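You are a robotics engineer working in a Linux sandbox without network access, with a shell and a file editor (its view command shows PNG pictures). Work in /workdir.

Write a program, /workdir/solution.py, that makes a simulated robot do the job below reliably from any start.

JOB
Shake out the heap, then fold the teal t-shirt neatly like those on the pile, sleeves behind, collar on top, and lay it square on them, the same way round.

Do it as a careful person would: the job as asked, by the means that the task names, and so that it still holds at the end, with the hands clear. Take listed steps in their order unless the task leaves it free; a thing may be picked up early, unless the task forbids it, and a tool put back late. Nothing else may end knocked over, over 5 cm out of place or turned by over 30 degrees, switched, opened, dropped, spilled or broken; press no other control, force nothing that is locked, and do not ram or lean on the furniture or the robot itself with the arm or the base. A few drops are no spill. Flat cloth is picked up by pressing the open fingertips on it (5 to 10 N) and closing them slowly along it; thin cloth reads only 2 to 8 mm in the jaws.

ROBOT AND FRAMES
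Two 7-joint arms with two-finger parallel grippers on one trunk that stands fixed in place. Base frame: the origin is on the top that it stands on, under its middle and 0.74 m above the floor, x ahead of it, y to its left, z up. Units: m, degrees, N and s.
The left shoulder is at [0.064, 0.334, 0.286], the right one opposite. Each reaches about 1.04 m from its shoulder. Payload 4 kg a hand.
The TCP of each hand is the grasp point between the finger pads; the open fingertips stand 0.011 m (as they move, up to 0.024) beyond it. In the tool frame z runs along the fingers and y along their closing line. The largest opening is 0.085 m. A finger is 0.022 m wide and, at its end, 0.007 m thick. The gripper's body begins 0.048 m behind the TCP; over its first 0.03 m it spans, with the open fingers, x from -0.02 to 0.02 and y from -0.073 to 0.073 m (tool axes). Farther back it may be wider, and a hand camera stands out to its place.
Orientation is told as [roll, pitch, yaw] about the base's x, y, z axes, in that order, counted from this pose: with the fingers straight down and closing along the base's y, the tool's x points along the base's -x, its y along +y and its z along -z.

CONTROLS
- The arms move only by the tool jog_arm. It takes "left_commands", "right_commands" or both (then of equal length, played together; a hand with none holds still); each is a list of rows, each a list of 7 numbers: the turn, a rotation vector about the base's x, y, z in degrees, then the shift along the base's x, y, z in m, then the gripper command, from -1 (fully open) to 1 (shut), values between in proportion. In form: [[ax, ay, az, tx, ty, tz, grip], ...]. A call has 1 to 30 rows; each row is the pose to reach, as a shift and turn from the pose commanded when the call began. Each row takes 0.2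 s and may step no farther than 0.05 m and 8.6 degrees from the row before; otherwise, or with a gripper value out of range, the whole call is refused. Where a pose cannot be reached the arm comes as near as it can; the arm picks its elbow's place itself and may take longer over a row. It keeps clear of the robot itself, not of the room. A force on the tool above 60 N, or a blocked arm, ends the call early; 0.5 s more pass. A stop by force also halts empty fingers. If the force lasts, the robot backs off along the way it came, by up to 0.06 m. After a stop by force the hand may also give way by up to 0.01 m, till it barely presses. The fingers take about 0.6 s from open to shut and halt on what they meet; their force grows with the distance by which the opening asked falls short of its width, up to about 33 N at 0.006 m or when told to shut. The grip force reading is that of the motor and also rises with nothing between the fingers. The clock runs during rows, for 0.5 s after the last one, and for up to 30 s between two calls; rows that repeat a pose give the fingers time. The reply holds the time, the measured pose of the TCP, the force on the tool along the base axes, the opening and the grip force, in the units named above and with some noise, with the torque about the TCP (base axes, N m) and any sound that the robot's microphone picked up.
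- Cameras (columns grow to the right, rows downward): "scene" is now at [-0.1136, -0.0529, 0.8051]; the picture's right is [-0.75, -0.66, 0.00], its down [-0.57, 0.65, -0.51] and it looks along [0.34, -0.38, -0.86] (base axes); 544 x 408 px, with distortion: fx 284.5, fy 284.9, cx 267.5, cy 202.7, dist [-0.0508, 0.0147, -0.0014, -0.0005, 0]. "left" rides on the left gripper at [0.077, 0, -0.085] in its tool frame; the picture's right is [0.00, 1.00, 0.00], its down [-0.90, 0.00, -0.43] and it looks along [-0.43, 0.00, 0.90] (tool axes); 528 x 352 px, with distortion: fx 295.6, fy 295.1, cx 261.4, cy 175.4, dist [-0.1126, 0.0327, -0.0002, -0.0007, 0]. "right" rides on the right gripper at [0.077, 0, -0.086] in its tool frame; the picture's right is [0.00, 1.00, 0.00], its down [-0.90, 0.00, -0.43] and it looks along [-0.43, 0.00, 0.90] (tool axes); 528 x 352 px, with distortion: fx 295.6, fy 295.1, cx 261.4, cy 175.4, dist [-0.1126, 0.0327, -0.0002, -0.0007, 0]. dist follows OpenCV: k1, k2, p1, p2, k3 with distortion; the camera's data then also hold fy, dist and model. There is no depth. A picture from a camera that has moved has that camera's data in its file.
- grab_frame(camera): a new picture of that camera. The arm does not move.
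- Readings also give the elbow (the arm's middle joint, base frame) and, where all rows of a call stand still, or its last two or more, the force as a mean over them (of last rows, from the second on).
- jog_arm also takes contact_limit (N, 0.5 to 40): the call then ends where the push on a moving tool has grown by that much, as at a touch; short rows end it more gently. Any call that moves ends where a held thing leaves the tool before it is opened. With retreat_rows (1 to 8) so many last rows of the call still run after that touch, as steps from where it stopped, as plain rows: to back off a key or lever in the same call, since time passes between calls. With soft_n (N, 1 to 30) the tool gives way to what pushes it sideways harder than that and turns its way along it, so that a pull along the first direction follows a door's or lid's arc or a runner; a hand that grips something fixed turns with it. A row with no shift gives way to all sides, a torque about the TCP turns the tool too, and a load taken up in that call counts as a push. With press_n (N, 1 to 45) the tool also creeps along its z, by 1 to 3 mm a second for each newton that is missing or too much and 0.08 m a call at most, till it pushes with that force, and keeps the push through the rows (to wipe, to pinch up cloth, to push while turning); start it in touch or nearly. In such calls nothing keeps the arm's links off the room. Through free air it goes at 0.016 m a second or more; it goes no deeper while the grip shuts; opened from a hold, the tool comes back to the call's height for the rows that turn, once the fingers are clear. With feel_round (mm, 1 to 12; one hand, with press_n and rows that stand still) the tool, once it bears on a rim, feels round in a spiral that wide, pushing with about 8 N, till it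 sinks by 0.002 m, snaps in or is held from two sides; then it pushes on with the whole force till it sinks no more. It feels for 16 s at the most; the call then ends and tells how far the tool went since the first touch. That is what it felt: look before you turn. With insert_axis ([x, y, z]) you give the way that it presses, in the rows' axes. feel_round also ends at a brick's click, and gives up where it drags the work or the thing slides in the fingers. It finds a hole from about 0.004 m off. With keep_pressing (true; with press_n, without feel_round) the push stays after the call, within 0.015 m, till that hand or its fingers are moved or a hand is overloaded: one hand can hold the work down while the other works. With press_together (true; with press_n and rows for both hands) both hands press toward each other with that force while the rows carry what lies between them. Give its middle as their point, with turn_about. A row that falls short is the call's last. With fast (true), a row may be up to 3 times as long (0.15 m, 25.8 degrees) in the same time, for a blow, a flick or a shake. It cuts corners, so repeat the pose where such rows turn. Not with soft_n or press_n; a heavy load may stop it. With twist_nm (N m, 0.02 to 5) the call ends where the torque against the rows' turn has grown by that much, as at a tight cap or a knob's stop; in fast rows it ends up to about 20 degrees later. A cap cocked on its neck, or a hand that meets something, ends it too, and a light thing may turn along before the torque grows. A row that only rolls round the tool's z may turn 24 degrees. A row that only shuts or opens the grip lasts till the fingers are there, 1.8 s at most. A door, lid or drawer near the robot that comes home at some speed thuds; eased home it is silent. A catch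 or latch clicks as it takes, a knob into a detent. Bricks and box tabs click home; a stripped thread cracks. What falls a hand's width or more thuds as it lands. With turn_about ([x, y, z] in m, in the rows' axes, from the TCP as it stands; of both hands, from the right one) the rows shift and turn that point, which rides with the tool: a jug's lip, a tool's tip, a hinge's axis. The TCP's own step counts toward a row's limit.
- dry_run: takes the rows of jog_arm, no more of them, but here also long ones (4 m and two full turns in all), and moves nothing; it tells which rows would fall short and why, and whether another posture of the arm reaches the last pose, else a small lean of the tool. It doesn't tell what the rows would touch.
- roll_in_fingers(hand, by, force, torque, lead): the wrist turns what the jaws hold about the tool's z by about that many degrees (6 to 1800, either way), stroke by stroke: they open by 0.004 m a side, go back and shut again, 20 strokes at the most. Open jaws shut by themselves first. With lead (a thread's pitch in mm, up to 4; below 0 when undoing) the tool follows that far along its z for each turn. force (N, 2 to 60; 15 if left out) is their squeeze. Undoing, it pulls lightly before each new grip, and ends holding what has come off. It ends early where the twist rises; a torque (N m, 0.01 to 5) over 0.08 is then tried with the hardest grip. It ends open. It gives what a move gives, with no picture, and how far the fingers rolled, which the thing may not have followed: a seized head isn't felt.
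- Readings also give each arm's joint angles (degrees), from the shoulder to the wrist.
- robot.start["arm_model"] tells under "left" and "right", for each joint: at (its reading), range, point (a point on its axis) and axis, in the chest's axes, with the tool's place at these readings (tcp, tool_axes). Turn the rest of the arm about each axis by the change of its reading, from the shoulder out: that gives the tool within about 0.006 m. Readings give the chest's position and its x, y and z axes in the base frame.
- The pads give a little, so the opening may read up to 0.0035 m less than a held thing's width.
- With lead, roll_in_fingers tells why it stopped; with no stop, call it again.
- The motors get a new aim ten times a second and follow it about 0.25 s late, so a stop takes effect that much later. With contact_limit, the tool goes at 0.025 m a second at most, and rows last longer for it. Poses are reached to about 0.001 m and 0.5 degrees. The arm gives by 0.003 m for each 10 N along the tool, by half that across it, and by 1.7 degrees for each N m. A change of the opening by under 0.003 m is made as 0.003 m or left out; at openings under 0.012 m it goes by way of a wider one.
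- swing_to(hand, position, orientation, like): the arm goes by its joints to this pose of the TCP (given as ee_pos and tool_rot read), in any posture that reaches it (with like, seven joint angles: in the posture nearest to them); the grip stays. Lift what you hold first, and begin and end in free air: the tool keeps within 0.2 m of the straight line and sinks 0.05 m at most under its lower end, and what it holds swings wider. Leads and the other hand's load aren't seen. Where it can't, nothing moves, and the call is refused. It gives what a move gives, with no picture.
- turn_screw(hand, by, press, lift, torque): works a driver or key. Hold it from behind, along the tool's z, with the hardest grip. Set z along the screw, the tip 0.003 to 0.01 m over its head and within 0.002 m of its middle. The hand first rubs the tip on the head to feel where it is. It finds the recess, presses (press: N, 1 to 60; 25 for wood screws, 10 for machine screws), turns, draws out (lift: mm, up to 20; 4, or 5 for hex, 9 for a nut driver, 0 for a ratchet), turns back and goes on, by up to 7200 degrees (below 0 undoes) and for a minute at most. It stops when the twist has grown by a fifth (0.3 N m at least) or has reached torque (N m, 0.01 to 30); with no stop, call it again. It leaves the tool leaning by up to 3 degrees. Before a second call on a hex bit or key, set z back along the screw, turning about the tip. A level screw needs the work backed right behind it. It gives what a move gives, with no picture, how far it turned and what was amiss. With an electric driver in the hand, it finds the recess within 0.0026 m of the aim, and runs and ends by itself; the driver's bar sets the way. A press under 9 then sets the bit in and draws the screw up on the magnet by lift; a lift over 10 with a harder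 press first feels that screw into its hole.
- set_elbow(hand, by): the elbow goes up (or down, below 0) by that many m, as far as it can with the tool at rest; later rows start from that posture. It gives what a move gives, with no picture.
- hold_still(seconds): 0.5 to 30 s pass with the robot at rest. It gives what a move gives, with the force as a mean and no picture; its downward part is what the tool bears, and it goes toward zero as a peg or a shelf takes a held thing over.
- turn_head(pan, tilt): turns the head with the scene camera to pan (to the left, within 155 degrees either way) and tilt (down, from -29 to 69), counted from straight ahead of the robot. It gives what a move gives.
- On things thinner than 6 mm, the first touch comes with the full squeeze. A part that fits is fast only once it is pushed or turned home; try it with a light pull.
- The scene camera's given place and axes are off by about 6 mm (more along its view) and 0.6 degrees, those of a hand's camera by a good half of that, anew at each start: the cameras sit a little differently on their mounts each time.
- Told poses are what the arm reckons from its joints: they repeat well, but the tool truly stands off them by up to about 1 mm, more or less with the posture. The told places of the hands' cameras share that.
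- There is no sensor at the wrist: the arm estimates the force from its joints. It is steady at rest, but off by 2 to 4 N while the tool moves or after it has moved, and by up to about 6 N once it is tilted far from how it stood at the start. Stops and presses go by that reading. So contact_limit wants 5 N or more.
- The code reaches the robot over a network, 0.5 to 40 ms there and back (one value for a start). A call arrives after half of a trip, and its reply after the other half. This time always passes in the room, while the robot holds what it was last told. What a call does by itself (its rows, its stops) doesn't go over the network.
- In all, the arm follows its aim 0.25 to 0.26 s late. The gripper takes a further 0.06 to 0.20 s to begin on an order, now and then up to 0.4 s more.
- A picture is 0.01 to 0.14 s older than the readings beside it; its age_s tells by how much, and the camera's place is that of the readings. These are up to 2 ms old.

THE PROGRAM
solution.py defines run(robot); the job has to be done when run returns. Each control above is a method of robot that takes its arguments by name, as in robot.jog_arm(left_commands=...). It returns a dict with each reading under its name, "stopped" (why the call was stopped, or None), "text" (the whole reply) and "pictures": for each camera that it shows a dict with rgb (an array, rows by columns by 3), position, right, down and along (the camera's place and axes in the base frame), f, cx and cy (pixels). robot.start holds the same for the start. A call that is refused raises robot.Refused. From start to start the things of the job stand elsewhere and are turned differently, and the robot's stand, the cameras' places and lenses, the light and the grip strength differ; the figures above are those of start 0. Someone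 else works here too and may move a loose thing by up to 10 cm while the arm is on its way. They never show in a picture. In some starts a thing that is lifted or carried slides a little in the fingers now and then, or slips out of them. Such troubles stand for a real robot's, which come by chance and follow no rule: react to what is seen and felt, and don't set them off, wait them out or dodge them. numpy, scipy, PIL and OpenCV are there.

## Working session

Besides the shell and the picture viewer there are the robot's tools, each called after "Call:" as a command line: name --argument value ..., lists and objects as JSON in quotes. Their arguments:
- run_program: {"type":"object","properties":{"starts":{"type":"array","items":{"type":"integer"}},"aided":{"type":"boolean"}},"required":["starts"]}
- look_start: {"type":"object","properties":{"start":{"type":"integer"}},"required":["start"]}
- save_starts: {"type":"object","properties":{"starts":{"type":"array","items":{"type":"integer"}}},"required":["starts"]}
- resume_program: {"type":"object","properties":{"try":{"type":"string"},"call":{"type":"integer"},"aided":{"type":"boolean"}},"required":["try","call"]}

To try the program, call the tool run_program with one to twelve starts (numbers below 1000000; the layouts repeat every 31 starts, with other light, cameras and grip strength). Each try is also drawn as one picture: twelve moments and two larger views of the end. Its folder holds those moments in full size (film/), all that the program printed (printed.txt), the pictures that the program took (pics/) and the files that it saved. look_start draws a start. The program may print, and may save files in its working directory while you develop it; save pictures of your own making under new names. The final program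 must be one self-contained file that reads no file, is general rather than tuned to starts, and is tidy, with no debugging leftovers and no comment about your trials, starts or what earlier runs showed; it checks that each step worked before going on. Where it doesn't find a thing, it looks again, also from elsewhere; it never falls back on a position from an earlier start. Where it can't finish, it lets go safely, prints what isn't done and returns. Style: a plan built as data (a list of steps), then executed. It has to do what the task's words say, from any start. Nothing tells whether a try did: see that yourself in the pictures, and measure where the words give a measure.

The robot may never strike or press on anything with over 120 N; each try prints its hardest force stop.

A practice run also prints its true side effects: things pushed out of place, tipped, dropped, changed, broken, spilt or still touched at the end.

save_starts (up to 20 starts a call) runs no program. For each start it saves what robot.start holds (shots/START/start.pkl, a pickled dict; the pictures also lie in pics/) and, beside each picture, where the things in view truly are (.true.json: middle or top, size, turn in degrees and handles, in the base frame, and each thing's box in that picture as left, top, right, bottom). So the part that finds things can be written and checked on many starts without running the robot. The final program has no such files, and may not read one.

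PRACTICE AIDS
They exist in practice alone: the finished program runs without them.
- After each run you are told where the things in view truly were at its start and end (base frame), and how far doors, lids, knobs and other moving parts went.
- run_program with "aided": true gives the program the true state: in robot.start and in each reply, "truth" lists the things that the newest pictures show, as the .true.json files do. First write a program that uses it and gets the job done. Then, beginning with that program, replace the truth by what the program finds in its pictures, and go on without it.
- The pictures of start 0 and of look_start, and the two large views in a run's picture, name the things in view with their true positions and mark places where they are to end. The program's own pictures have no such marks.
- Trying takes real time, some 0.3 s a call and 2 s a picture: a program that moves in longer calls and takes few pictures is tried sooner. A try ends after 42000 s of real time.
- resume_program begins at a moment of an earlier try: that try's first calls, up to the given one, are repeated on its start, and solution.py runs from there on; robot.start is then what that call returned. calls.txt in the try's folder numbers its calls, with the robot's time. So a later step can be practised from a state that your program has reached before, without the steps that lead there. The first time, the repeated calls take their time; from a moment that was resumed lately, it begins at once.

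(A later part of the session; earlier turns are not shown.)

```bash
cd /workdir; for d in runs/030_*; do echo == $d; grep -E "TROUBLE|RESULT|STOP" $d/log.txt | cut -c1-220; done
```

```text
== runs/030_start404
 106.2    93    STOP jog_arm stopped in row 4 (left hand): the force on the tool changed by as much as was asked; the commanded pose now lies on the 
 107.2    95    STOP jog_arm stopped in row 1 (left hand): the force on the tool changed by as much as was asked; the commanded pose now lies on the 
 153.5   536    STOP jog_arm stopped in row 4 (left hand): the force on the tool changed by as much as was asked; the commanded pose now lies on the 
 155.8   623    STOP jog_arm stopped in row 2 (left hand): the force on the tool changed by as much as was asked; the commanded pose now lies on the 
 205.4  1184    STOP jog_arm stopped in row 2 (right hand): the force on the tool changed by as much as was asked; the commanded pose now lies on the
 349.9  2683    RESULT (0.013, 0.004, 0.002, -3.0, 0.125)
== runs/030_start405
 104.6    88    STOP jog_arm stopped in row 4 (left hand): the force on the tool changed by as much as was asked; the commanded pose now lies on the 
 105.8    90    STOP jog_arm stopped in row 1 (left hand): the force on the tool changed by as much as was asked; the commanded pose now lies on the 
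 157.5   637    STOP jog_arm stopped in row 4 (left hand): the force on the tool changed by as much as was asked; the commanded pose now lies on the 
 202.2  1163    STOP jog_arm stopped in row 2 (right hand): the force on the tool changed by as much as was asked; the commanded pose now lies on the
 338.9  2666    RESULT (0.004, 0.004, 0.0, 1.0, 0.105)
== runs/030_start406
 109.9    92    STOP jog_arm stopped in row 4 (left hand): the force on the tool changed by as much as was asked; the commanded pose now lies on the 
 111.0    95    STOP jog_arm stopped in row 1 (left hand): the force on the tool changed by as much as was asked; the commanded pose now lies on the 
 170.1  1019    STOP jog_arm stopped in row 5 (left hand): the force on the tool changed by as much as was asked; the commanded pose now lies on the 
 224.3  1537    STOP jog_arm stopped in row 1 (left hand): the force on the tool changed by as much as was asked; the commanded pose now lies on the 
 225.5  1563    STOP jog_arm stopped in row 1 (left hand): the force on the tool changed by as much as was asked; the commanded pose now lies on the 
 365.4  3048    RESULT (0.022, -0.007, 0.027, 13.0, 0.133)
 377.0  3057 TROUBLE its collar isn't in the middle -> top l w0.0853 g0 z0.270 F[-1.1, -1.2, 1.5] r w0.0847 g0 z0.248 F[0.1, -1.3, -0.9]
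 415.7  3333    RESULT (0.026, -0.036, 0.034, 13.0, 0.247)
 427.3  3341 TROUBLE its collar isn't in the middle -> None l w0.0853 g0 z0.270 F[1.5, 0.0, 2.7] r w0.0853 g0 z0.248 F[0.0, -0.7, 0.0]
 448.9  3476    STOP jog_arm stopped in row 4 (left hand): the force on the tool changed by as much as was asked; the commanded pose now lies on the 
 497.5  4002    STOP jog_arm stopped in row 3 (right hand): the force on the tool changed by as much as was asked; the commanded pose now lies on the
 543.4  4388    STOP jog_arm stopped in row 2 (left hand): the force on the tool changed by as much as was asked; the commanded pose now lies on the 
 563.4  4511 TROUBLE the shirt lies face up -> shake l w0.0303 g0 z0.270 F[0.8, -1.2, -0.3] r w0.0853 g0 z0.454 F[1.6, -1.3, 0.4]
 596.6  4723    STOP jog_arm stopped in row 4 (left hand): the force on the tool changed by as much as was asked; the commanded pose now lies on the 
 651.3  5014    STOP jog_arm stopped in row 2 (left hand): the force on the tool changed by as much as was asked; the commanded pose now lies on the 
 652.4  5029    STOP jog_arm stopped in row 1 (left hand): the force on the tool changed by as much as was asked; the commanded pose now lies on the 
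 789.0  5873    RESULT (0.016, -0.001, 0.006, 0.0, 0.124)
== runs/030_start407
  99.5    87    STOP jog_arm stopped in row 4 (left hand): the force on the tool changed by as much as was asked; the commanded pose now lies on the 
 100.5    89    STOP jog_arm stopped in row 1 (left hand): the force on the tool changed by as much as was asked; the commanded pose now lies on the 
 152.6   639    STOP jog_arm stopped in row 4 (right hand): the force on the tool changed by as much as was asked; the commanded pose now lies on the
 201.8  1222    STOP jog_arm stopped in row 2 (right hand): the force on the tool changed by as much as was asked; the commanded pose now lies on the
 348.4  2832    RESULT (0.006, 0.004, -0.004, -4.0, 0.129)
== runs/030_start409
 103.9    91    STOP jog_arm stopped in row 4 (left hand): the force on the tool changed by as much as was asked; the commanded pose now lies on the 
 105.0    93    STOP jog_arm stopped in row 1 (left hand): the force on the tool changed by as much as was asked; the commanded pose now lies on the 
 153.0   680    STOP jog_arm stopped in row 5 (right hand): the force on the tool changed by as much as was asked; the commanded pose now lies on the
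 192.7  1160    STOP jog_arm stopped in row 2 (right hand): the force on the tool changed by as much as was asked; the commanded pose now lies on the
 335.5  2800    RESULT (0.007, 0.002, 0.006, -3.0, 0.103)
== runs/030_start414
 108.0    94    STOP jog_arm stopped in row 4 (left hand): the force on the tool changed by as much as was asked; the commanded pose now lies on the 
 109.1    97    STOP jog_arm stopped in row 1 (left hand): the force on the tool changed by as much as was asked; the commanded pose now lies on the 
 166.4   924    STOP jog_arm stopped in row 4 (left hand): the force on the tool changed by as much as was asked; the commanded pose now lies on the 
 210.2  1508    STOP jog_arm stopped in row 2 (left hand): the force on the tool changed by as much as was asked; the commanded pose now lies on the 
 361.5  3094    RESULT (0.005, 0.012, 0.004, 1.0, 0.125)
== runs/030_start419
 100.6    87    STOP jog_arm stopped in row 4 (left hand): the force on the tool changed by as much as was asked; the commanded pose now lies on the 
 101.8    89    STOP jog_arm stopped in row 1 (left hand): the force on the tool changed by as much as was asked; the commanded pose now lies on the 
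 154.4   548    STOP jog_arm stopped in row 5 (left hand): the force on the tool changed by as much as was asked; the commanded pose now lies on the 
 198.5  1018    STOP jog_arm stopped in row 2 (left hand): the force on the tool changed by as much as was asked; the commanded pose now lies on the 
 363.8  2597    RESULT (0.021, 0.04, -0.024, -7.0, 0.129)
 375.1  2606 TROUBLE its collar isn't in the middle -> top l w0.0851 g0 z0.270 F[-2.8, -2.0, 2.8] r w0.0851 g0 z0.248 F[0.5, 0.8, 1.3]
 426.9  3116    RESULT (0.027, 0.02, -0.024, -8.0, 0.121)
 438.4  3124 TROUBLE its collar isn't in the middle -> None l w0.0851 g0 z0.270 F[-0.3, -1.9, 1.4] r w0.0851 g0 z0.248 F[1.6, -2.0, 0.0]
 470.1  3511    STOP jog_arm stopped in row 6 (right hand): the held thing left the tool; the commanded pose is now the measured one
 470.1  3511 TROUBLE the shirt slipped out as it was drawn taut -> shake l w0.0044 g20 z0.464 F[-1.2, -2.2, 1.3] r w0.0000 g16 z0.465 F[-0.7, 1.0, 0.6]
 520.8  3926    STOP jog_arm stopped in row 4 (right hand): the force on the tool changed by as much as was asked; the commanded pose now lies on the
 522.0  3945    STOP jog_arm stopped in row 1 (left hand): the force on the tool changed by as much as was asked; the commanded pose now lies on the 
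 568.5  4309    STOP jog_arm stopped in row 2 (right hand): the force on the tool changed by as much as was asked; the commanded pose now lies on the
 569.7  4326    STOP jog_arm stopped in row 1 (right hand): the force on the tool changed by as much as was asked; the commanded pose now lies on the
 600.1  4503 TROUBLE the shirt doesn't lie flat -> shake l w0.0851 g0 z0.395 F[-0.4, -1.9, 1.0] r w0.0851 g0 z0.270 F[-0.4, 0.6, -0.2]
 636.3  4862    STOP jog_arm stopped in row 3 (right hand): the force on the tool changed by as much as was asked; the commanded pose now lies on the
 636.3  4862 TROUBLE the shirt slipped out as it was drawn taut -> shake l w0.0029 g9 z0.434 F[-0.6, -2.6, 0.6] r w0.0000 g16 z0.435 F[-0.7, -2.2, -0.5]
 682.9  5223    STOP jog_arm stopped in row 2 (left hand): the force on the tool changed by as much as was asked; the commanded pose now lies on the 
 684.6  5250    STOP jog_arm stopped in row 2 (right hand): the force on the tool changed by as much as was asked; the commanded pose now lies on the
 685.9  5268    STOP jog_arm stopped in row 1 (left hand): the force on the tool changed by as much as was asked; the commanded pose now lies on the 
 705.9  5458 TROUBLE I can't see the shirt -> find l w0.0851 g0 z0.456 F[-1.4, -1.6, 0.6] r w0.0300 g0 z0.270 F[-0.1, 0.8, -0.3]
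 716.1  5465 TROUBLE the shirt has come down on the pile -> top l w0.0851 g0 z0.270 F[1.1, -2.9, 1.8] r w0.0851 g0 z0.336 F[-0.5, -1.7, -1.4]
 726.3  5473 TROUBLE I can't make out a folded shirt -> None l w0.0851 g0 z0.455 F[-0.2, -3.2, 0.9] r w0.0851 g0 z0.270 F[0.4, 0.8, 1.5]
 744.1  5563 TROUBLE the right hand caught no cloth -> None l w0.0029 g19 z0.056 F[2.4, 0.5, 6.2] r w0.0000 g16 z0.057 F[-0.2, -0.4, 1.8]
 759.8  5718 TROUBLE the right hand caught no cloth -> None l w0.0021 g20 z0.045 F[-1.2, 0.6, 6.5] r w0.0000 g16 z0.052 F[-0.9, 0.0, 2.7]
 775.5  5860 TROUBLE the left hand caught no cloth -> None l w0.0000 g15 z0.039 F[2.6, -2.3, 3.2] r w0.0015 g20 z0.054 F[-0.7, -0.2, 2.8]
 795.2  5934 TROUBLE the left hand caught no cloth -> None l w0.0000 g16 z0.076 F[-0.8, -1.9, 0.5] r w0.0000 g16 z0.072 F[0.7, 0.2, -0.6]
 826.7  5972    STOP jog_arm stopped in row 5 (right hand): the force on the tool passed its limit at 60 N (the readings are from after the stop); th
 826.7  5972 TROUBLE a move was stopped (stopped in row 5 (right hand): the force on the tool passed its limit at 60 N (the readings are from after the stop); the commanded pose is now the measured one) -> None l w0.0452
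 850.8  6014    STOP jog_arm stopped in row 5 (right hand): the force on the tool passed its limit at 76 N (the readings are from after the stop); th
 850.8  6014 TROUBLE a move was stopped (stopped in row 5 (right hand): the force on the tool passed its limit at 76 N (the readings are from after the stop); the commanded pose is now the measured one) -> None l w0.0477
 892.4  6300 TROUBLE the right hand caught no cloth -> None l w0.0553 g4 z0.039 F[1.4, -4.0, 4.5] r w0.0000 g11 z0.063 F[-1.7, 0.6, 4.9]
 899.6  6403    STOP jog_arm stopped in row 10 (left hand): the held thing left the tool; the commanded pose is now the measured one
 919.9  6429    STOP jog_arm stopped in row 5 (right hand): the force on the tool passed its limit at 60 N (the readings are from after the stop); th
 919.9  6429 TROUBLE a move was stopped (stopped in row 5 (right hand): the force on the tool passed its limit at 60 N (the readings are from after the stop); the commanded pose is now the measured one) -> None l w0.0448
== runs/030_start421
 106.3    92    STOP jog_arm stopped in row 4 (left hand): the force on the tool changed by as much as was asked; the commanded pose now lies on the 
 107.4    94    STOP jog_arm stopped in row 1 (left hand): the force on the tool changed by as much as was asked; the commanded pose now lies on the 
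 160.3   853    STOP jog_arm stopped in row 7 (left hand): the force on the tool changed by as much as was asked; the commanded pose now lies on the 
 203.5  1324    STOP jog_arm stopped in row 2 (left hand): the force on the tool changed by as much as was asked; the commanded pose now lies on the 
 205.0  1357    STOP jog_arm stopped in row 2 (right hand): the force on the tool changed by as much as was asked; the commanded pose now lies on the
 345.1  2898    RESULT (0.007, 0.008, -0.008, 0.0, 0.167)
== runs/030_start423
  85.8    76    STOP jog_arm stopped in row 4 (right hand): the force on the tool changed by as much as was asked; the commanded pose now lies on the
  86.9    79    STOP jog_arm stopped in row 1 (right hand): the force on the tool changed by as much as was asked; the commanded pose now lies on the
 144.7   682    STOP jog_arm stopped in row 5 (right hand): the force on the tool changed by as much as was asked; the commanded pose now lies on the
 181.2  1145    STOP jog_arm stopped in row 3 (left hand): the force on the tool changed by as much as was asked; the commanded pose now lies on the 
 375.3  3000    RESULT (0.02, -0.004, 0.002, -2.0, 0.128)
== runs/030_start424
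  92.3    82    STOP jog_arm stopped in row 4 (left hand): the force on the tool changed by as much as was asked; the commanded pose now lies on the 
  93.4    84    STOP jog_arm stopped in row 1 (left hand): the force on the tool changed by as much as was asked; the commanded pose now lies on the 
 138.7   571    STOP jog_arm stopped in row 5 (right hand): the force on the tool changed by as much as was asked; the commanded pose now lies on the
 179.1  1058    STOP jog_arm stopped in row 2 (left hand): the force on the tool changed by as much as was asked; the commanded pose now lies on the 
 347.0  2887    RESULT (0.023, 0.008, 0.012, 0.0, 0.169)
== runs/030_start429
  91.7    78    STOP jog_arm stopped in row 4 (left hand): the force on the tool changed by as much as was asked; the commanded pose now lies on the 
  92.7    81    STOP jog_arm stopped in row 1 (left hand): the force on the tool changed by as much as was asked; the commanded pose now lies on the 
 136.1   542    STOP jog_arm stopped in row 6 (right hand): the force on the tool changed by as much as was asked; the commanded pose now lies on the
 184.3  1235    STOP jog_arm stopped in row 2 (left hand): the force on the tool changed by as much as was asked; the commanded pose now lies on the 
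 314.8  2661    RESULT (0.017, -0.006, 0.01, 0.0, 0.127)
== runs/030_start431
  87.2    78    STOP jog_arm stopped in row 4 (right hand): the force on the tool changed by as much as was asked; the commanded pose now lies on the
  88.2    80    STOP jog_arm stopped in row 1 (right hand): the force on the tool changed by as much as was asked; the commanded pose now lies on the
 159.2   898    STOP jog_arm stopped in row 5 (left hand): the force on the tool changed by as much as was asked; the commanded pose now lies on the 
 203.0  1388    STOP jog_arm stopped in row 2 (left hand): the force on the tool changed by as much as was asked; the commanded pose now lies on the 
 380.8  2915    RESULT (0.011, 0.018, 0.002, 1.0, 0.084)
```

```bash
cd /workdir
cat src/a_head.py src/g_plan.py; cat src/build.sh
```

```text
"""Shake out a t-shirt, fold it like those on the pile and lay it on them.

Lengths are in metres and angles in degrees, in the robot's base frame.
"""
import itertools
from contextlib import suppress
from dataclasses import dataclass, field, replace
from functools import cached_property
from math import ceil

import cv2
import numpy as np
from scipy import ndimage
from scipy.spatial.transform import Rotation

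HANDS = ('left', 'right')
UP = np.array([0.0, 0.0, 1.0])


class Trouble(Exception):
    """A step didn't work; `then` names the step to go on with."""

    def __init__(self, why, then=None):
        super().__init__(why)
        self.then = then


class Missed(Trouble):
    """A pinch caught nothing; the cloth still lies much as it did."""


# ---------------------------------------------------------------- geometry

def norm(v):
    return np.linalg.norm(v, axis=-1)


def unit(v):
    return v / np.maximum(norm(v), 1e-9)[..., None]


def heading(angle):
    return np.stack([np.cos(np.radians(angle)), np.sin(np.radians(angle))], -1)


def bearing(v):
    return np.degrees(np.arctan2(v[..., 1], v[..., 0]))


def wrap(angle):
    return (angle + 180) % 360 - 180


def lifted(xy, z):
    """Points of the table plane, given a height."""
    xy = np.asarray(xy, float)
    return np.concatenate([xy, np.broadcast_to(z, xy.shape[:-1])[..., None]], -1)


def ring(middle, radius):
    return middle + radius * heading(np.arange(0, 360, 30))


@dataclass
class Frame:
    """Axes on the table: s runs along the angle, t to the left of it."""
    origin: np.ndarray
    angle: float

    def at(self, s, t=0.0):
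        s, t = np.asarray(s)[..., None], np.asarray(t)[..., None]
        return self.origin + s * heading(self.angle) + t * heading(self.angle + 90)

    def of(self, xy):
        d = xy - self.origin
        return (d * heading(self.angle)).sum(-1), (d * heading(self.angle + 90)).sum(-1)


@dataclass
class Box(Frame):
    """A rectangle about its origin, with the height of its top."""
    length: float
    width: float
    top: float = 0.0

    def outside(self, xy):
        """How far points lie outside the edges; below 0 inside."""
        s, t = self.of(xy)
        return np.maximum(np.abs(s) - self.length / 2, np.abs(t) - self.width / 2)

    def within(self, xy, margin):
        """The nearest point that lies so far inside the edges."""
        most = np.array([self.length, self.width]) / 2 - margin
        return self.at(*np.clip(self.of(xy), -most, most))



# ---------------------------------------------------------------- the plan

@dataclass
class Step:
    name: str
    aim: str
    action: object
    fallback: str               # the step to go back to, unless the trouble names another
    arguments: tuple = ()
    needed: object = bool       # whether the job, as it stands, calls for the step


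def beside_pile(job):
    """Where there is no room beside it, the shirt is folded on the pile itself."""
    return not job.on_pile


def carried_there(job):
    return job.collar and job.on_pile and not raised_by(job.pile, job.flat)


PLAN = [
    Step('ready', 'bring the arms into their working posture', Job.rest, 'cameras'),
    Step('cameras', "find how the hands' cameras sit", Job.calibrate, 'find'),
    Step('find', 'find the heap and the pile', Job.find, 'find'),
    Step('unstack', 'take a badly folded shirt off the pile', Job.unstack, 'find', needed=carried_there),
    Step('unfold', 'undo a fold that went wrong', Job.unfold, 'shake', needed=lambda job: job.collar),
    Step('shake', 'shake out the heap', Job.shake_out, 'shake'),
    Step('room', 'have the pile where it stood', Job.return_pile, 'spread', needed=lambda job: job.home),
    Step('spread', 'lay the shirt out face down', Job.spread, 'shake'),
    Step('measure', 'see that it lies flat', Job.measure_flat, 'shake'),
    Step('left side', 'fold one side and its sleeve onto the back', Job.fold_side, 'measure', (1,)),
    Step('right side', 'fold the other side onto the back', Job.fold_side, 'unfold', (-1,)),
    Step('trim', 'tuck in what sticks out', Job.trim, 'half'),
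    Step('half', 'fold it in half, collar on top', Job.fold_half, 'unfold'),
    Step('fetch', 'have the pile within reach of both hands', Job.fetch_pile, 'fetch', needed=beside_pile),
    Step('size', "see that it has the pile's size", Job.measure_folded, 'unfold', needed=beside_pile),
    Step('top', 'see how it lies on the pile', Job.measure_stacked, 'unstack', needed=lambda job: job.on_pile),
    Step('stack', 'lift it by its fold and lay it square on the pile', Job.stack, 'size'),
    Step('check', 'see that it lies square on the pile', Job.check_stack, 'unstack'),
    Step('return', 'leave the pile where it stood', Job.return_pile, 'return', needed=lambda job: job.home),
    Step('clear', 'take the hands away', Job.rest, 'clear'),
]
MOST_SETBACKS = 15


def run(robot):
    job, names = Job(robot), [step.name for step in PLAN]
    index = setbacks = 0
    while index < len(PLAN):
        step = PLAN[index]
        try:
            if step.needed(job):
                step.action(job, *step.arguments)
            index, job.deeper = index + 1, 0.0
        except Trouble as trouble:
            setbacks += 1
            with suppress(Trouble):
                job.let_go()
            if setbacks > MOST_SETBACKS:
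                with suppress(Trouble):
                    job.return_pile()
                left = [later.aim for later in PLAN[index:] if later.needed(job)]
                print(f'Giving up, as {trouble}. Not done:', '; '.join(left))
                return
            if isinstance(trouble, Missed) and job.deeper < 0.03:
                job.deeper += 0.012
            else:
                index, job.deeper = names.index(trouble.then or step.fallback), 0.0
#!/bin/bash
# build.sh            -> clean solution.py ; build.sh dev [variant.py] -> with logging
cd /workdir/src
cat a_head.py b_arm.py c_robot.py d_vision.py e_routes.py f_steps.py g_plan.py > /tmp/sol.py
if [ "$1" = dev ]; then
python3 - "$2" <<'P'
import sys
ids=open('/workdir/dev/piles.py').read().split('\n')[0][4:]
open('/tmp/sol.py','a').write(open('z_dev.py').read().replace('@IDS@',ids)+(open(sys.argv[1]).read() if sys.argv[1] else ''))
P
fi
cp /tmp/sol.py ../solution.py; python3 -m py_compile ../solution.py && wc -l ../solution.py; rm -rf ../__pycache__
```

```bash
cd /workdir; sed -n 1,270p src/f_steps.py
```

```text
# ---------------------------------------------------------------- the steps

STRETCH_FORCE = 5.0
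SHAKE = [(0.1, -0.03), (-0.01, 0.005)] * 2 + [(0.0, 0.0)] * 3       # out and up, row by row
MOVED = 0.03
OPEN_AREA = 0.11            # a shirt that covers this much lies open enough to tell its ends
PRINT_AREA = 0.002          # of the print on a folded shirt, at the least
DOT_AREA = 0.0003           # this much of its lower dots shows that the front is up
PRINT_REACH = 0.24          # from the hem to just beyond the lowest dot
BODY = np.arange(0.23, 0.39, 0.02)          # s between the sleeves and the hem
HEM_CREASE = 0.005          # inside the pile's edge
DRIFT = 0.007               # a shirt that is carried round comes down so far to the right


def bounds(points, margin):
    """Points round a cloud of points, a margin out from it."""
    ways = heading(np.arange(0, 360, 15))
    return points[(points @ ways.T).argmax(0)] + margin * ways


def collar_points(frame, s):
    """Where to take a shirt by its collar, which lies at s and points along the frame."""
    return [Corner(frame.at(s, side * COLLAR_HOLD / 2), -heading(frame.angle)) for side in (1, -1)]


def towards_print(box, print_frame):
    """A folded shirt's box, moved and turned partway to where its print shows its middle to be."""
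    aside = np.clip(0.7 * box.of(print_frame.at(-box.length / 4))[1], -0.02, 0.02)
    turn = np.clip(wrap(print_frame.angle - box.angle) / 2, -6, 6)
    return replace(box, origin=box.at(0.0, aside), angle=box.angle + turn)


class Job:
    """What is known of the scene, and the steps that the plan is made of."""

    def __init__(self, robot):
        self.rig = Rig(robot)
        self.table = self.pile = self.pile_view = None
        self.home = None            # where the pile stood before it was drawn nearer
        self.place = None           # where it has to stand for both hands to reach it
        self.around = None          # points round the shirt, as last seen or laid
        self.shaken_lay = None      # where to lay it once it is shaken out
        self.flat_lays = {}         # where to lay it for folding, going forward or not
        self.view = None            # the newest view from above
        self.laid = None            # the frame along which it was last laid, from the hem
        self.flat = None            # the shirt's own frame, once it lies flat
        self.outline = None         # its edge, but for what the pile confuses
        self.folded = None          # its box, once it is folded
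        self.taut = None            # how much of a hem's width it was last held by
        self.collar = None          # two points to take it by, should it have to be unfolded
        self.stackings = 0          # how often it was laid on the pile since it was folded
        self.on_pile = False        # whether its hem half lies on the pile
        self.deeper = 0.0           # how much farther in to pinch, after a miss

    # ---- looking

    def look(self, points, angle=0.0, height=CLOTH_HEIGHT, shun=None):
        hand = self.rig.stand_over(points, shun)
        middle = (points.min(0) + points.max(0)) / 2
        self.view = TopView(self.rig.picture(hand), Frame(middle, angle), height)
        return self.view, hand

    def survey(self):
        """Find the table and all teal cloth with the head's camera; gives points round the cloth."""
        rig = self.rig
        pan, tilt = rig.state['head pan, tilt']
        for turn in (None, 0, 50, -50, 100, -100):
            if turn is not None:
                rig.travel({hand: rig.rests(hand)[-1] for hand in HANDS})
                rig.call('turn_head', pan=float(np.clip(pan + turn, -150, 150)), tilt=tilt)
            picture = rig.picture('scene')
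            view = TopView(picture, Frame(np.zeros(2), 0.0), 0.02, half=1.0, cell=0.005)
            cloth = np.any([np.zeros_like(view.clear)] + view.pieces(view.teal), 0)
            if view.area(cloth) > 0.025 and norm(np.ptp(view.xy[cloth], axis=0)) > 0.3:
                self.table = self.table or find_table(picture)
                return bounds(view.xy[cloth], 0.04)
        raise Trouble("I can't see the heap and the pile")

    def folded_in(self, view, near, least_print=DOT_AREA):
        """The cells of the folded, printed shirt that lies nearest to a place."""
        found = [whole for whole in view.garments()
                 if view.area(whole & view.printed) > least_print and view.area(whole) < 0.075]
        if not found:
            raise Trouble("I can't make out a folded shirt")
        return min(found, key=lambda whole: norm(view.xy[whole].mean(0) - near))

    def look_for_folded(self, points, near, angle=0.0, height=0.03, least_print=DOT_AREA):
        """A view of a folded shirt and its cells; if one hand doesn't make it out, the other looks."""
        view, hand = self.look(points, angle, height)
        with suppress(Trouble):
            return view, self.folded_in(view, near, least_print)
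        view, _ = self.look(bounds(points, 0.06), angle, height, shun=hand)
        return view, self.folded_in(view, near, least_print)

    def pile_stands(self, view):
        """Whether there is still cloth all over the pile's place."""
        return view.area(view.covered_by(self.pile, -0.02) & view.clear & ~view.cloth) < 0.0045

    def measure_pile(self, near):
        """Find the pile's edges from above and, the first time, its height by touch."""
        view, whole = self.look_for_folded(ring(near, 0.19), near, least_print=PRINT_AREA)
        near = view.xy[whole].mean(0)
        top = self.pile.top if self.pile else self.rig.feel_height(near)
        if top < 0.01:
            raise Trouble("the pile isn't where I saw it", 'find')
        view = TopView(view.picture, view.frame, 0.7 * top)
        whole = self.folded_in(view, near)
        to_collar = view.xy[whole].mean(0) - view.xy[whole & view.printed].mean(0)
        self.pile = replace(fit_box(view.outline(whole), bearing(to_collar), 20), top=top)
        self.pile_view = TopView(view.picture, self.pile, top, half=0.13)

    def loose_in(self, view):
        """The pieces of cloth that lie off the pile, with the pile's cells if they touch that."""
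        pile = view.covered_by(self.pile, 0.012)
        return [part for part in view.pieces(view.cloth) if view.area(part & ~pile) > 0.004]

    def shirt_in(self, view):
        parts = self.loose_in(view)
        if not parts:
            raise Trouble("I can't see the shirt", 'find')
        return parts[0]

    def look_at_shirt(self, angle=0.0, height=CLOTH_HEIGHT):
        """A view of the whole shirt, taken anew from elsewhere if some of its edge is hidden."""
        shun, looks = None, []
        for allowed in (0.04, 0.08, 1):
            view, hand = self.look(self.around, angle, height, shun)
            shirt = self.shirt_in(view)
            loose = shirt & ~view.covered_by(self.pile, 0.012)
            self.around = bounds(view.xy[shirt if self.on_pile else loose], 0.03)
            rim = view.morph(loose, cv2.MORPH_DILATE, 0.006) & ~view.morph(shirt, cv2.MORPH_DILATE, 0.002)
            looks.append(((~view.clear[rim]).mean(), view, shirt))
            if looks[-1][0] < allowed:
                break
            shun = hand if shun is None else None
        _, view, shirt = min(looks, key=lambda look: look[0])
        outline = view.outline(shirt)
        self.view, self.outline = view, outline[~view.sample(view.covered_by(self.pile, 0.01), outline)]
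        return view, shirt

    def front_is_up(self, view, shirt, hem):
        """Whether the print's lower dots show where they can't be the pile's; s runs from the hem."""
        s, t = hem.of(view.xy)
        own = ~view.covered_by(self.pile, 0.03) | (s < PRINT_REACH) & (np.abs(t) < 0.1)
        return view.area(view.lower_print & shirt & own) > DOT_AREA

    def out(self, side, station):
        """How far the flat shirt's edge lies from its axis."""
        s, t = self.flat.of(self.outline)
        return farthest(side * t, s, station)

    def middles(self, stations):
        """Points midway between the shirt's sides."""
        t = np.array([(self.out(1, s) - self.out(-1, s)) / 2 for s in stations])
        if np.isfinite(t).sum() < 2:
            raise Trouble("I can't make out the shirt's sides", 'unfold')
        return self.flat.at(stations, t)[np.isfinite(t)]

    def align(self, points):
        """Run the shirt's axis through some points, and start it at the collar."""
        s, t = self.flat.of(points)
        slope = np.mean((s - s.mean()) * t) / (s.var() + 0.0005)
        axis = Frame(self.flat.at(s.mean(), t.mean()), self.flat.angle + np.degrees(np.arctan(slope)))
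        self.flat = Frame(axis.at(axis.of(self.outline)[0].min()), axis.angle)

    def align_strip(self):
        if self.on_pile:
            self.align(np.vstack([self.middles(np.arange(0.04, 0.11, 0.015))] + [self.laid.origin] * 2))
        else:
            self.align(self.middles(np.arange(0.05, 0.39, 0.02)))

    def sleeve_tips(self):
        """The outermost points near the collar of the shirt as it was laid."""
        s, t = self.laid.of(self.outline)
        return [Corner(self.outline[np.argmax(side * t + 0.35 * s - (s < s.max() - 0.2))],
                       heading(self.laid.angle - 110 * side)) for side in (1, -1)]

    def hem_corners(self):
        """The left and the right corner of the hem, as seen from outside the shirt."""
        s, t = self.laid.of(self.outline)
        for weight in (1.3, 0.6, 0.2):      # of being low against being far out
            hem = np.array([self.outline[np.argmax(side * t - weight * s - (s > s.min() + 0.12))]
                            for side in (1, -1)])
            if 0.17 < norm(hem[0] - hem[1]) < 0.5:
                return hem
        raise Trouble("the hem doesn't lie out straight", 'shake')

    def hem_at(self, side, least):
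        """How far along the shirt one of its hem's corners lies."""
        s, t = self.flat.of(self.outline)
        return s[np.argmax(np.where(side * t > least, s + side * t, -1))]

    def shift_under(self, hand, xy):
        """By about how much the cloth round a point lies otherwise than in the last view."""
        then = self.view
        now = TopView(self.rig.picture(hand), Frame(xy, 0.0), then.height, half=0.1)
        seen = now.clear & then.sample(then.clear & ~then.covered_by(self.pile, 0.02), now.xy)
        differ = (now.teal != then.sample(then.teal, now.xy)) & seen & ~now.covered_by(self.pile, 0.02)
        return 2 * now.cell * ndimage.distance_transform_edt(differ)[norm(now.xy - xy) < 0.04].max()

    def off_edge(self, xy):
        """A pinch, moved over the cloth if its fingers would straddle the pile's edge."""
        view = self.view
        free = (view.morph(view.cloth, cv2.MORPH_ERODE, 0.01) & (self.pile.outside(view.xy) > 0.045)
                & (norm(view.xy - xy) < 0.06))
        if -0.01 < self.pile.outside(xy) < 0.045 and free.any():
            return min(view.xy[free], key=lambda spot: norm(spot - xy))
        return xy

    def farthest_corners(self, view, shirt):
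        """The two corners of a heap that lie farthest apart."""
        off_pile = ~view.covered_by(self.pile, 0.02)
        free = [corner for corner in corners(view.outline(shirt)) if view.sample(off_pile, corner.point)]
        if len(free) < 2:
            free = corners(view.outline(shirt & off_pile))
        if len(free) < 2:
            raise Trouble("I can't see two corners to take the shirt by", 'find')
        return max(itertools.combinations(free, 2), key=lambda pair: norm(pair[0].point - pair[1].point))

    # ---- handling

    def hold(self):
        """The middle between the hands, the way that they face and their distance."""
        left, right = (self.rig.pose(hand)[:3] for hand in HANDS)
        return np.array([*(left + right) / 2, bearing(left - right) - 90, norm(left - right)])

    def route_on(self, keys):
        """A route that goes on from where the hands are, with the cameras on the same sides."""
        for hand, track in keys.items():
            pose = self.rig.pose(hand)
            turn = 180 * round((pose[3] - track[0].yaw) / 180)
            here = Key(pose[:3], pose[3], lean=pose[4:], freedom='fixed')
            keys[hand] = [here] + [replace(key, yaw=key.yaw + turn) for key in track]
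        return solve(keys, self.pile, turns=(0,))

    def stretch(self, lay):
        """Draw the hands apart till the cloth is taut; gives the hold."""
        for attempt in range(4):
            hold = self.hold()
            wider = hold_keys([[*hold[:4], lay.width + 0.1]])
            self.rig.play(self.rig.rows(self.route_on(wider), 1), contact_limit=STRETCH_FORCE)
            self.check_hold(HANDS, 'drawn taut')
            if self.hold()[4] > 0.93 * lay.width or attempt and self.hold()[4] < hold[4] + 0.012:
                break
        return self.hold()

    def check_hold(self, hands, when):
        if not all(self.rig.holds(hand) for hand in hands):
            raise Trouble(f'the shirt slipped out as it was {when}', 'shake')

    def shake(self, hold, slack):
        rows, frame = {}, Frame(np.zeros(2), hold[3])
        way = np.sign(frame.of(EASIEST - hold[:2])[0]) or 1.0
        for hand, inward in zip(HANDS, (-slack / 2, slack / 2)):
            moves = [lifted(frame.at(way * out, inward), up) for out, up in SHAKE]
            rows[hand] = np.r_[self.rig.pose(hand), 0] + np.pad(moves, ((0, 0), (0, 4)))
        self.rig.arrive(rows, fast=True)
        self.check_hold(HANDS, 'shaken')

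    def grasp(self, route, firm=True):
        """Go over a route's pinches, see that the cloth is still there and take it."""
        self.rig.approach(route)
        for hand, keys in route.keys.items():
            if self.shift_under(hand, keys[1].point[:2]) > MOVED:
                raise Trouble('the shirt has been moved', 'find')
        self.rig.pinch(route, firm)

    def shake_and_lay(self, lay, route, lift_count):
        """Pick the shirt up by two points, draw it taut, shake it and lay it down."""
```

```bash
cd /workdir; sed -n 270,530p src/f_steps.py
```

```text
        """Pick the shirt up by two points, draw it taut, shake it and lay it down."""
        rig = self.rig
        self.grasp(route)
        self.laid, self.collar, self.on_pile = None, None, False
        self.around = bounds(lay.frame.at(*mirrored(FLAT_EDGE * [lay.run / SHIRT_LENGTH, 1]).T), 0.04)
        rig.follow(route, 2, lift_count)
        rig.raise_elbows()
        hold = self.stretch(lay)
        for _ in range(1 if hold[4] > 0.25 else 2):
            self.shake(hold, 0.012)
        rig.follow(self.route_on(lay.held_at(hold[4] - 0.008).lay_keys(self.pile, hold[3])), 1)
        self.laid = lay.frame
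        return hold[4]

    def shake_by(self, corners, *lays):
        grips = np.array([self.off_edge(corner.point + (0.022 + self.deeper) * corner.inward) for corner in corners])
        options = [(lay, *lay.route(order, self.pile, 60)) for lay in lays for order in (grips, grips[::-1])]
        self.shake_and_lay(*min(options, key=lambda option: option[0].cost + option[1].cost))

    def run_tracks(self, tracks, firm=True):
        route = solve_either(tracks, self.pile)
        self.grasp(route, firm)
        self.rig.follow(route, 2)

    def push_pile(self, goal):
        route = solve_either([push_track(self.pile, goal)])
        self.rig.approach(route)
        self.rig.follow(route, 1)
        self.pile = replace(self.pile, origin=self.pile.at(self.pile.of(goal.origin)[0]))

    def let_go(self):
        """Put down what the hands hold, open them and raise them clear of the cloth."""
        rig = self.rig
        holding = [hand for hand in HANDS if rig.holds(hand)]
        keys = {}
        for hand in HANDS:
            pose = rig.pose(hand)
            here = Key(pose[:3], pose[3], max(rig.gap[hand], 0.035), pose[4:])
            keys[hand] = [replace(here, point=lifted(pose[:2], max(pose[2], HOVER)))] * 4
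            if hand in holding:
                low = replace(here, point=lifted(pose[:2], min(pose[2], 0.1)), gap=0.0)
                keys[hand] = [low] + release_keys(low, 0.035)
        rig.play(rig.rows(self.route_on(keys), 1))
        if holding:
            self.around = ring(np.mean([rig.pose(hand)[:2] for hand in holding], 0), 0.3)

    # ---- steps

    def rest(self):
        if not self.rig.travel({hand: self.rig.rests(hand)[2] for hand in HANDS}):
            raise Trouble("the arms don't get to their rests")

    def calibrate(self):
        points = self.survey()
        for hand in HANDS:
            home = SHOULDER[hand][:2]
            out = points[np.argmin(np.abs(norm(points - home) - 0.4) + 0.5 * norm(points - points.mean(0)))] - home
            self.rig.calibrate(hand, home + np.clip(norm(out), 0.36, 0.44) * unit(out))

    def find(self):
        points = self.survey()
        view, _ = self.look(points, height=0.03)
        if not (self.pile and self.pile_stands(view)):
            near = (self.pile or view.frame).origin
            view, whole = self.look_for_folded(points, near, least_print=PRINT_AREA)
            self.measure_pile(view.xy[whole].mean(0))
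        if self.folded and not self.loose_in(view):
            self.on_pile = True
            raise Trouble('the shirt has come down on the pile', 'top')
        if self.collar:
            self.laid, self.collar, self.on_pile = None, None, False
        self.around = bounds(view.xy[self.shirt_in(view) & ~view.covered_by(self.pile, 0.025)], 0.04)
        self.place = plan_pile_place(self.pile)
        self.flat_lays = plan_flat_lays(self.table, self.pile, self.place)
        self.shaken_lay = self.flat_lays and plan_shaken_lay(self.table, self.pile, self.flat_lays)
        if not self.shaken_lay:
            raise Trouble('there is no room to spread the shirt')

    def unstack(self):
        place = folded_place(self.pile, self.flat)
        self.run_tracks(carry_tracks(like(self.pile, self.pile), place, self.pile, self.deeper), firm=False)
        self.around, self.on_pile = ring(place.origin, 0.18), False
        self.look_at_shirt(place.angle)
        self.collar = collar_points(place, place.of(self.outline)[0].max() - 0.008)

    def unfold(self):
        """Lift the shirt by its collar and lay it out at full length."""
        lays = [lay.from_collar(shift) for lay in self.flat_lays.values() for shift in (0, 0.06, 0.12)]
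        self.shake_by(self.collar, *lays)

    def shake_out(self):
        view, shirt = self.look_at_shirt()
        loose = shirt & ~view.covered_by(self.pile, 0.012)
        if not self.laid and view.area(loose) > OPEN_AREA:
            self.laid = Frame(view.frame.origin, hem_way(view, loose) + 180)
        if self.laid:
            self.shake_by(self.sleeve_tips(), replace(self.shaken_lay, drop=SHAKEN_DROP[0]))
        else:
            self.shake_by(self.farthest_corners(view, shirt), self.shaken_lay)

    def spread(self):
        view, shirt = self.look_at_shirt(self.laid.angle)
        if not self.pile_stands(view):
            raise Trouble('the pile has been moved', 'find')
        hem = self.hem_corners()
        face_up = self.front_is_up(view, shirt, Frame(hem.mean(0), bearing(hem[0] - hem[1]) - 90))
        _, lay, route, count = spreads(hem, face_up, self.flat_lays, self.pile, self.deeper)
        if not lay or route.cost > 3 * TOO_HARD:
            front_near = self.shaken_lay.forward == face_up
            self.shaken_lay = plan_shaken_lay(self.table, self.pile, self.flat_lays, front_near)
            raise Trouble('the hem lies where the hands cannot get at it', 'shake')
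        self.taut = self.shake_and_lay(lay, route, count) / lay.width
        self.flat, self.laid = lay.frame, Frame(lay.frame.at(lay.run), lay.frame.angle + 180)
        self.on_pile = raised_by(self.pile, lay.frame) > 0

    def measure_flat(self):
        view, shirt = self.look_at_shirt(self.flat.angle)
        way = hem_way(view, shirt & (self.on_pile | ~view.covered_by(self.pile, 0.012)), self.flat.angle, 0.04)
        if abs(way - self.flat.angle) > 20:
            self.laid = Frame(self.laid.origin, way + 180)
            raise Trouble("it wasn't held by its hem", 'shake')
        self.align(self.flat.at(BODY))
        for _ in range(2):
            lower = [self.laid.origin] * 3 if self.on_pile else self.middles(BODY)
            self.align(np.vstack([[find_neck(self.outline, self.flat)] * 3, lower]))
        outs = np.array([[self.out(side, s) for s in (0.06, 0.12, 0.18, 0.25, 0.3, 0.36)] for side in (1, -1)])
        least = np.array([0.11, 0.155, 0.135, 0.135, 0.135, 0.13]) - raised_by(self.pile, self.flat) / 2
        narrow = (outs.mean(0) < least).any() or (outs[:, 1:3] < [0.14, 0.115]).any()
        length = np.mean([self.hem_at(side, 0.1) for side in (1, -1)]) + raised_by(self.pile, self.flat)
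        if length < 0.38 or narrow or abs(self.taut - 1) > 0.11:
            raise Trouble("the shirt doesn't lie flat", 'shake')
        s, t = self.flat.of(view.xy)
        if view.area(view.printed & shirt & (s < 0.22) & (np.abs(t) < 0.1)) > PRINT_AREA / 2:
            raise Trouble('the shirt lies face up', 'shake' if self.on_pile else 'spread')

    def edge(self, side, station, crease):
        """Where a side's edge can be pinched on the table, and the crease to fold it about."""
        out = np.nan_to_num(self.out(side, station), nan=0.13)
        s, t = self.flat.of(self.table.within(self.flat.at(station, side * out), 0.006))
        return s, side * t - self.deeper, crease

    def opening(self, side):
        """By how much a shoulder's crease opens again as the folded shirt hangs.

        A sleeve that lies doubled stays put best, and one that lies on the other at the pile's foot worst.
        """
        if self.on_pile:
            return 0.021 if side > 0 else 0.028
        return np.interp(np.nan_to_num(self.out(side, SLEEVE_AT)), (0.19, 0.225), (0.012, 0.021))

    def fold_side(self, side):
        hem, edges = self.hem_at(side, 0.1), []
        for s, seen_at, inset in ((SLEEVE_AT, 0.18, self.opening(side)), (hem - 0.018, hem - 0.038, HEM_CREASE)):
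            crease = self.pile.width / 2 - inset
            wide = self.out(-side, seen_at) - crease            # the other side, if it is folded
            if abs(wide) < 0.035 and not self.on_pile:
                crease -= 0.7 * wide
            edges.append(self.edge(side, s, crease))
        self.run_tracks(side_tracks(self.flat, side, edges, self.pile), firm=False)
        self.collar = collar_points(Frame(self.flat.origin, self.flat.angle + 180), 0.0)
        self.look_at_shirt(self.flat.angle)

    def trim(self):
        """Tuck in what still sticks out beyond the strip's sides."""
        def excess(side, s):
            return np.nan_to_num(self.out(side, s)) - half - ground(self.pile, self.flat.at(s)) / 2

        half = self.pile.width / 2
        for _ in range(2):
            if not self.on_pile:
                self.align(self.middles(BODY))
            most, side, station = max((excess(side, s), side, s)
                                      for side in (1, -1) for s in np.arange(0.04, 0.42, 0.01))
            if most < 0.01:
                return
            edge = self.edge(side, station, half - 0.015)
            self.run_tracks(side_tracks(self.flat, side, [edge], self.pile), firm=False)
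            self.look_at_shirt(self.flat.angle)

    def fold_half(self):
        self.align_strip()
        s, t = self.flat.of(self.outline)
        shoulders = []
        for side in (1, -1):
            edge = np.nan_to_num(self.out(side, 0.05), nan=1)
            out = min(np.clip(edge - 0.014, *SHOULDERS_OUT), edge - 0.004)
            shoulders.append((s[np.abs(t - side * out) < 0.003].min() + self.deeper / 2, side * out))
        self.run_tracks(half_tracks(self.flat, shoulders, self.pile))
        middle = self.pile if self.on_pile else Frame(self.flat.at(FOLDED_AT), self.flat.angle)
        self.around, self.stackings = ring(middle.origin, 0.18), 0
        self.collar = collar_points(middle, self.pile.length / 2)

    def fetch_pile(self):
        """See where the pile stands now, and draw it nearer if one hand can't reach it there."""
        before = self.pile
        self.measure_pile(before.origin)
        if norm(self.pile.origin - before.origin) > MOVED:
            self.place = plan_pile_place(self.pile)
        if abs(self.pile.of(self.place.origin)[0]) > 0.04:
            self.home = self.home or self.pile
            self.push_pile(self.place)
            self.measure_pile(self.pile.origin)

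    def measure_folded(self):
        view, _ = self.look_at_shirt(self.flat.angle, 0.018)
        outline = view.outline(self.folded_in(view, self.flat.at(FOLDED_AT)))
        box = fit_box(outline, self.flat.angle)
        self.collar = collar_points(box, box.length / 2)
        if abs(box.length - self.pile.length - LONGER) > 0.024 or not -0.05 < box.width - self.pile.width < 0.01:
            raise Trouble("it hasn't come out the size of those on the pile", 'unfold')
        s, t = box.of(outline)
        left, right = (np.percentile(side * t[s < -box.length / 4], 92) for side in (1, -1))
        box = replace(box, origin=box.at(0.0, (left - right) / 2), width=left + right)
        self.folded = towards_print(box, view.locate(self.pile_view, box)[0])

    def look_at_stack(self):
        """The frame of the shirt on the pile, how unlike the pile's print it is and how far it sticks out."""
        pile = self.pile
        self.around, self.on_pile = ring(pile.origin, 0.19), True
        self.collar = collar_points(pile, pile.length / 2)
        view, whole = self.look_for_folded(self.around, pile.origin, pile.angle, pile.top + 0.018)
        return *view.locate(self.pile_view, pile), pile.outside(view.outline(whole)).max()

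    def measure_stacked(self):
        top, _, overhang = self.look_at_stack()
        if overhang > 0.06:
            raise Trouble('it hangs over the pile', 'find')
        self.folded = towards_print(like(self.pile, Frame(self.pile.at(LONGER / 2), self.pile.angle)), top)

    def stack(self):
        goal = self.pile if self.on_pile else replace(self.pile, origin=self.pile.at(0.0, DRIFT))
        self.run_tracks(carry_tracks(self.folded, goal, self.pile, self.deeper), firm=False)
        self.stackings += 1

    def check_stack(self):
        """A shirt that is off its place is laid down once more; one that is out of shape is folded anew."""
        top, misfit, overhang = self.look_at_stack()
        along, aside = self.pile.of(top.at(np.array([0.0, self.pile.length / 2])))
        placing = {"it lies off the pile's edges": abs(aside[0]) / 0.028,
                   "its collar isn't in the middle": abs(aside[1]) / 0.034,
                   'it lies askew': abs(wrap(top.angle - self.pile.angle)) / 10}
        faults = {**placing, 'something sticks out': overhang / 0.027, "it isn't smooth": misfit / 0.33,
                  'its fold is in the wrong place': abs(along[0] - 0.01) / 0.038}
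        worst = max(faults, key=faults.get)
        if faults[worst] > 0.8 and max(placing.values()) > 0.5 and self.stackings < 2:
            raise Trouble(worst, 'top')
        if faults[worst] > 1:
            raise Trouble(worst)

    def return_pile(self):
        for _ in range(2):
            if self.home is None or abs(self.pile.of(self.home.origin)[0]) < 0.04:
                return
            self.push_pile(self.home)
            pile = self.pile
            view, whole = self.look_for_folded(ring(pile.origin, 0.19), pile.origin, pile.angle, pile.top)
            self.pile = replace(pile, origin=view.xy[whole].mean(0))
```

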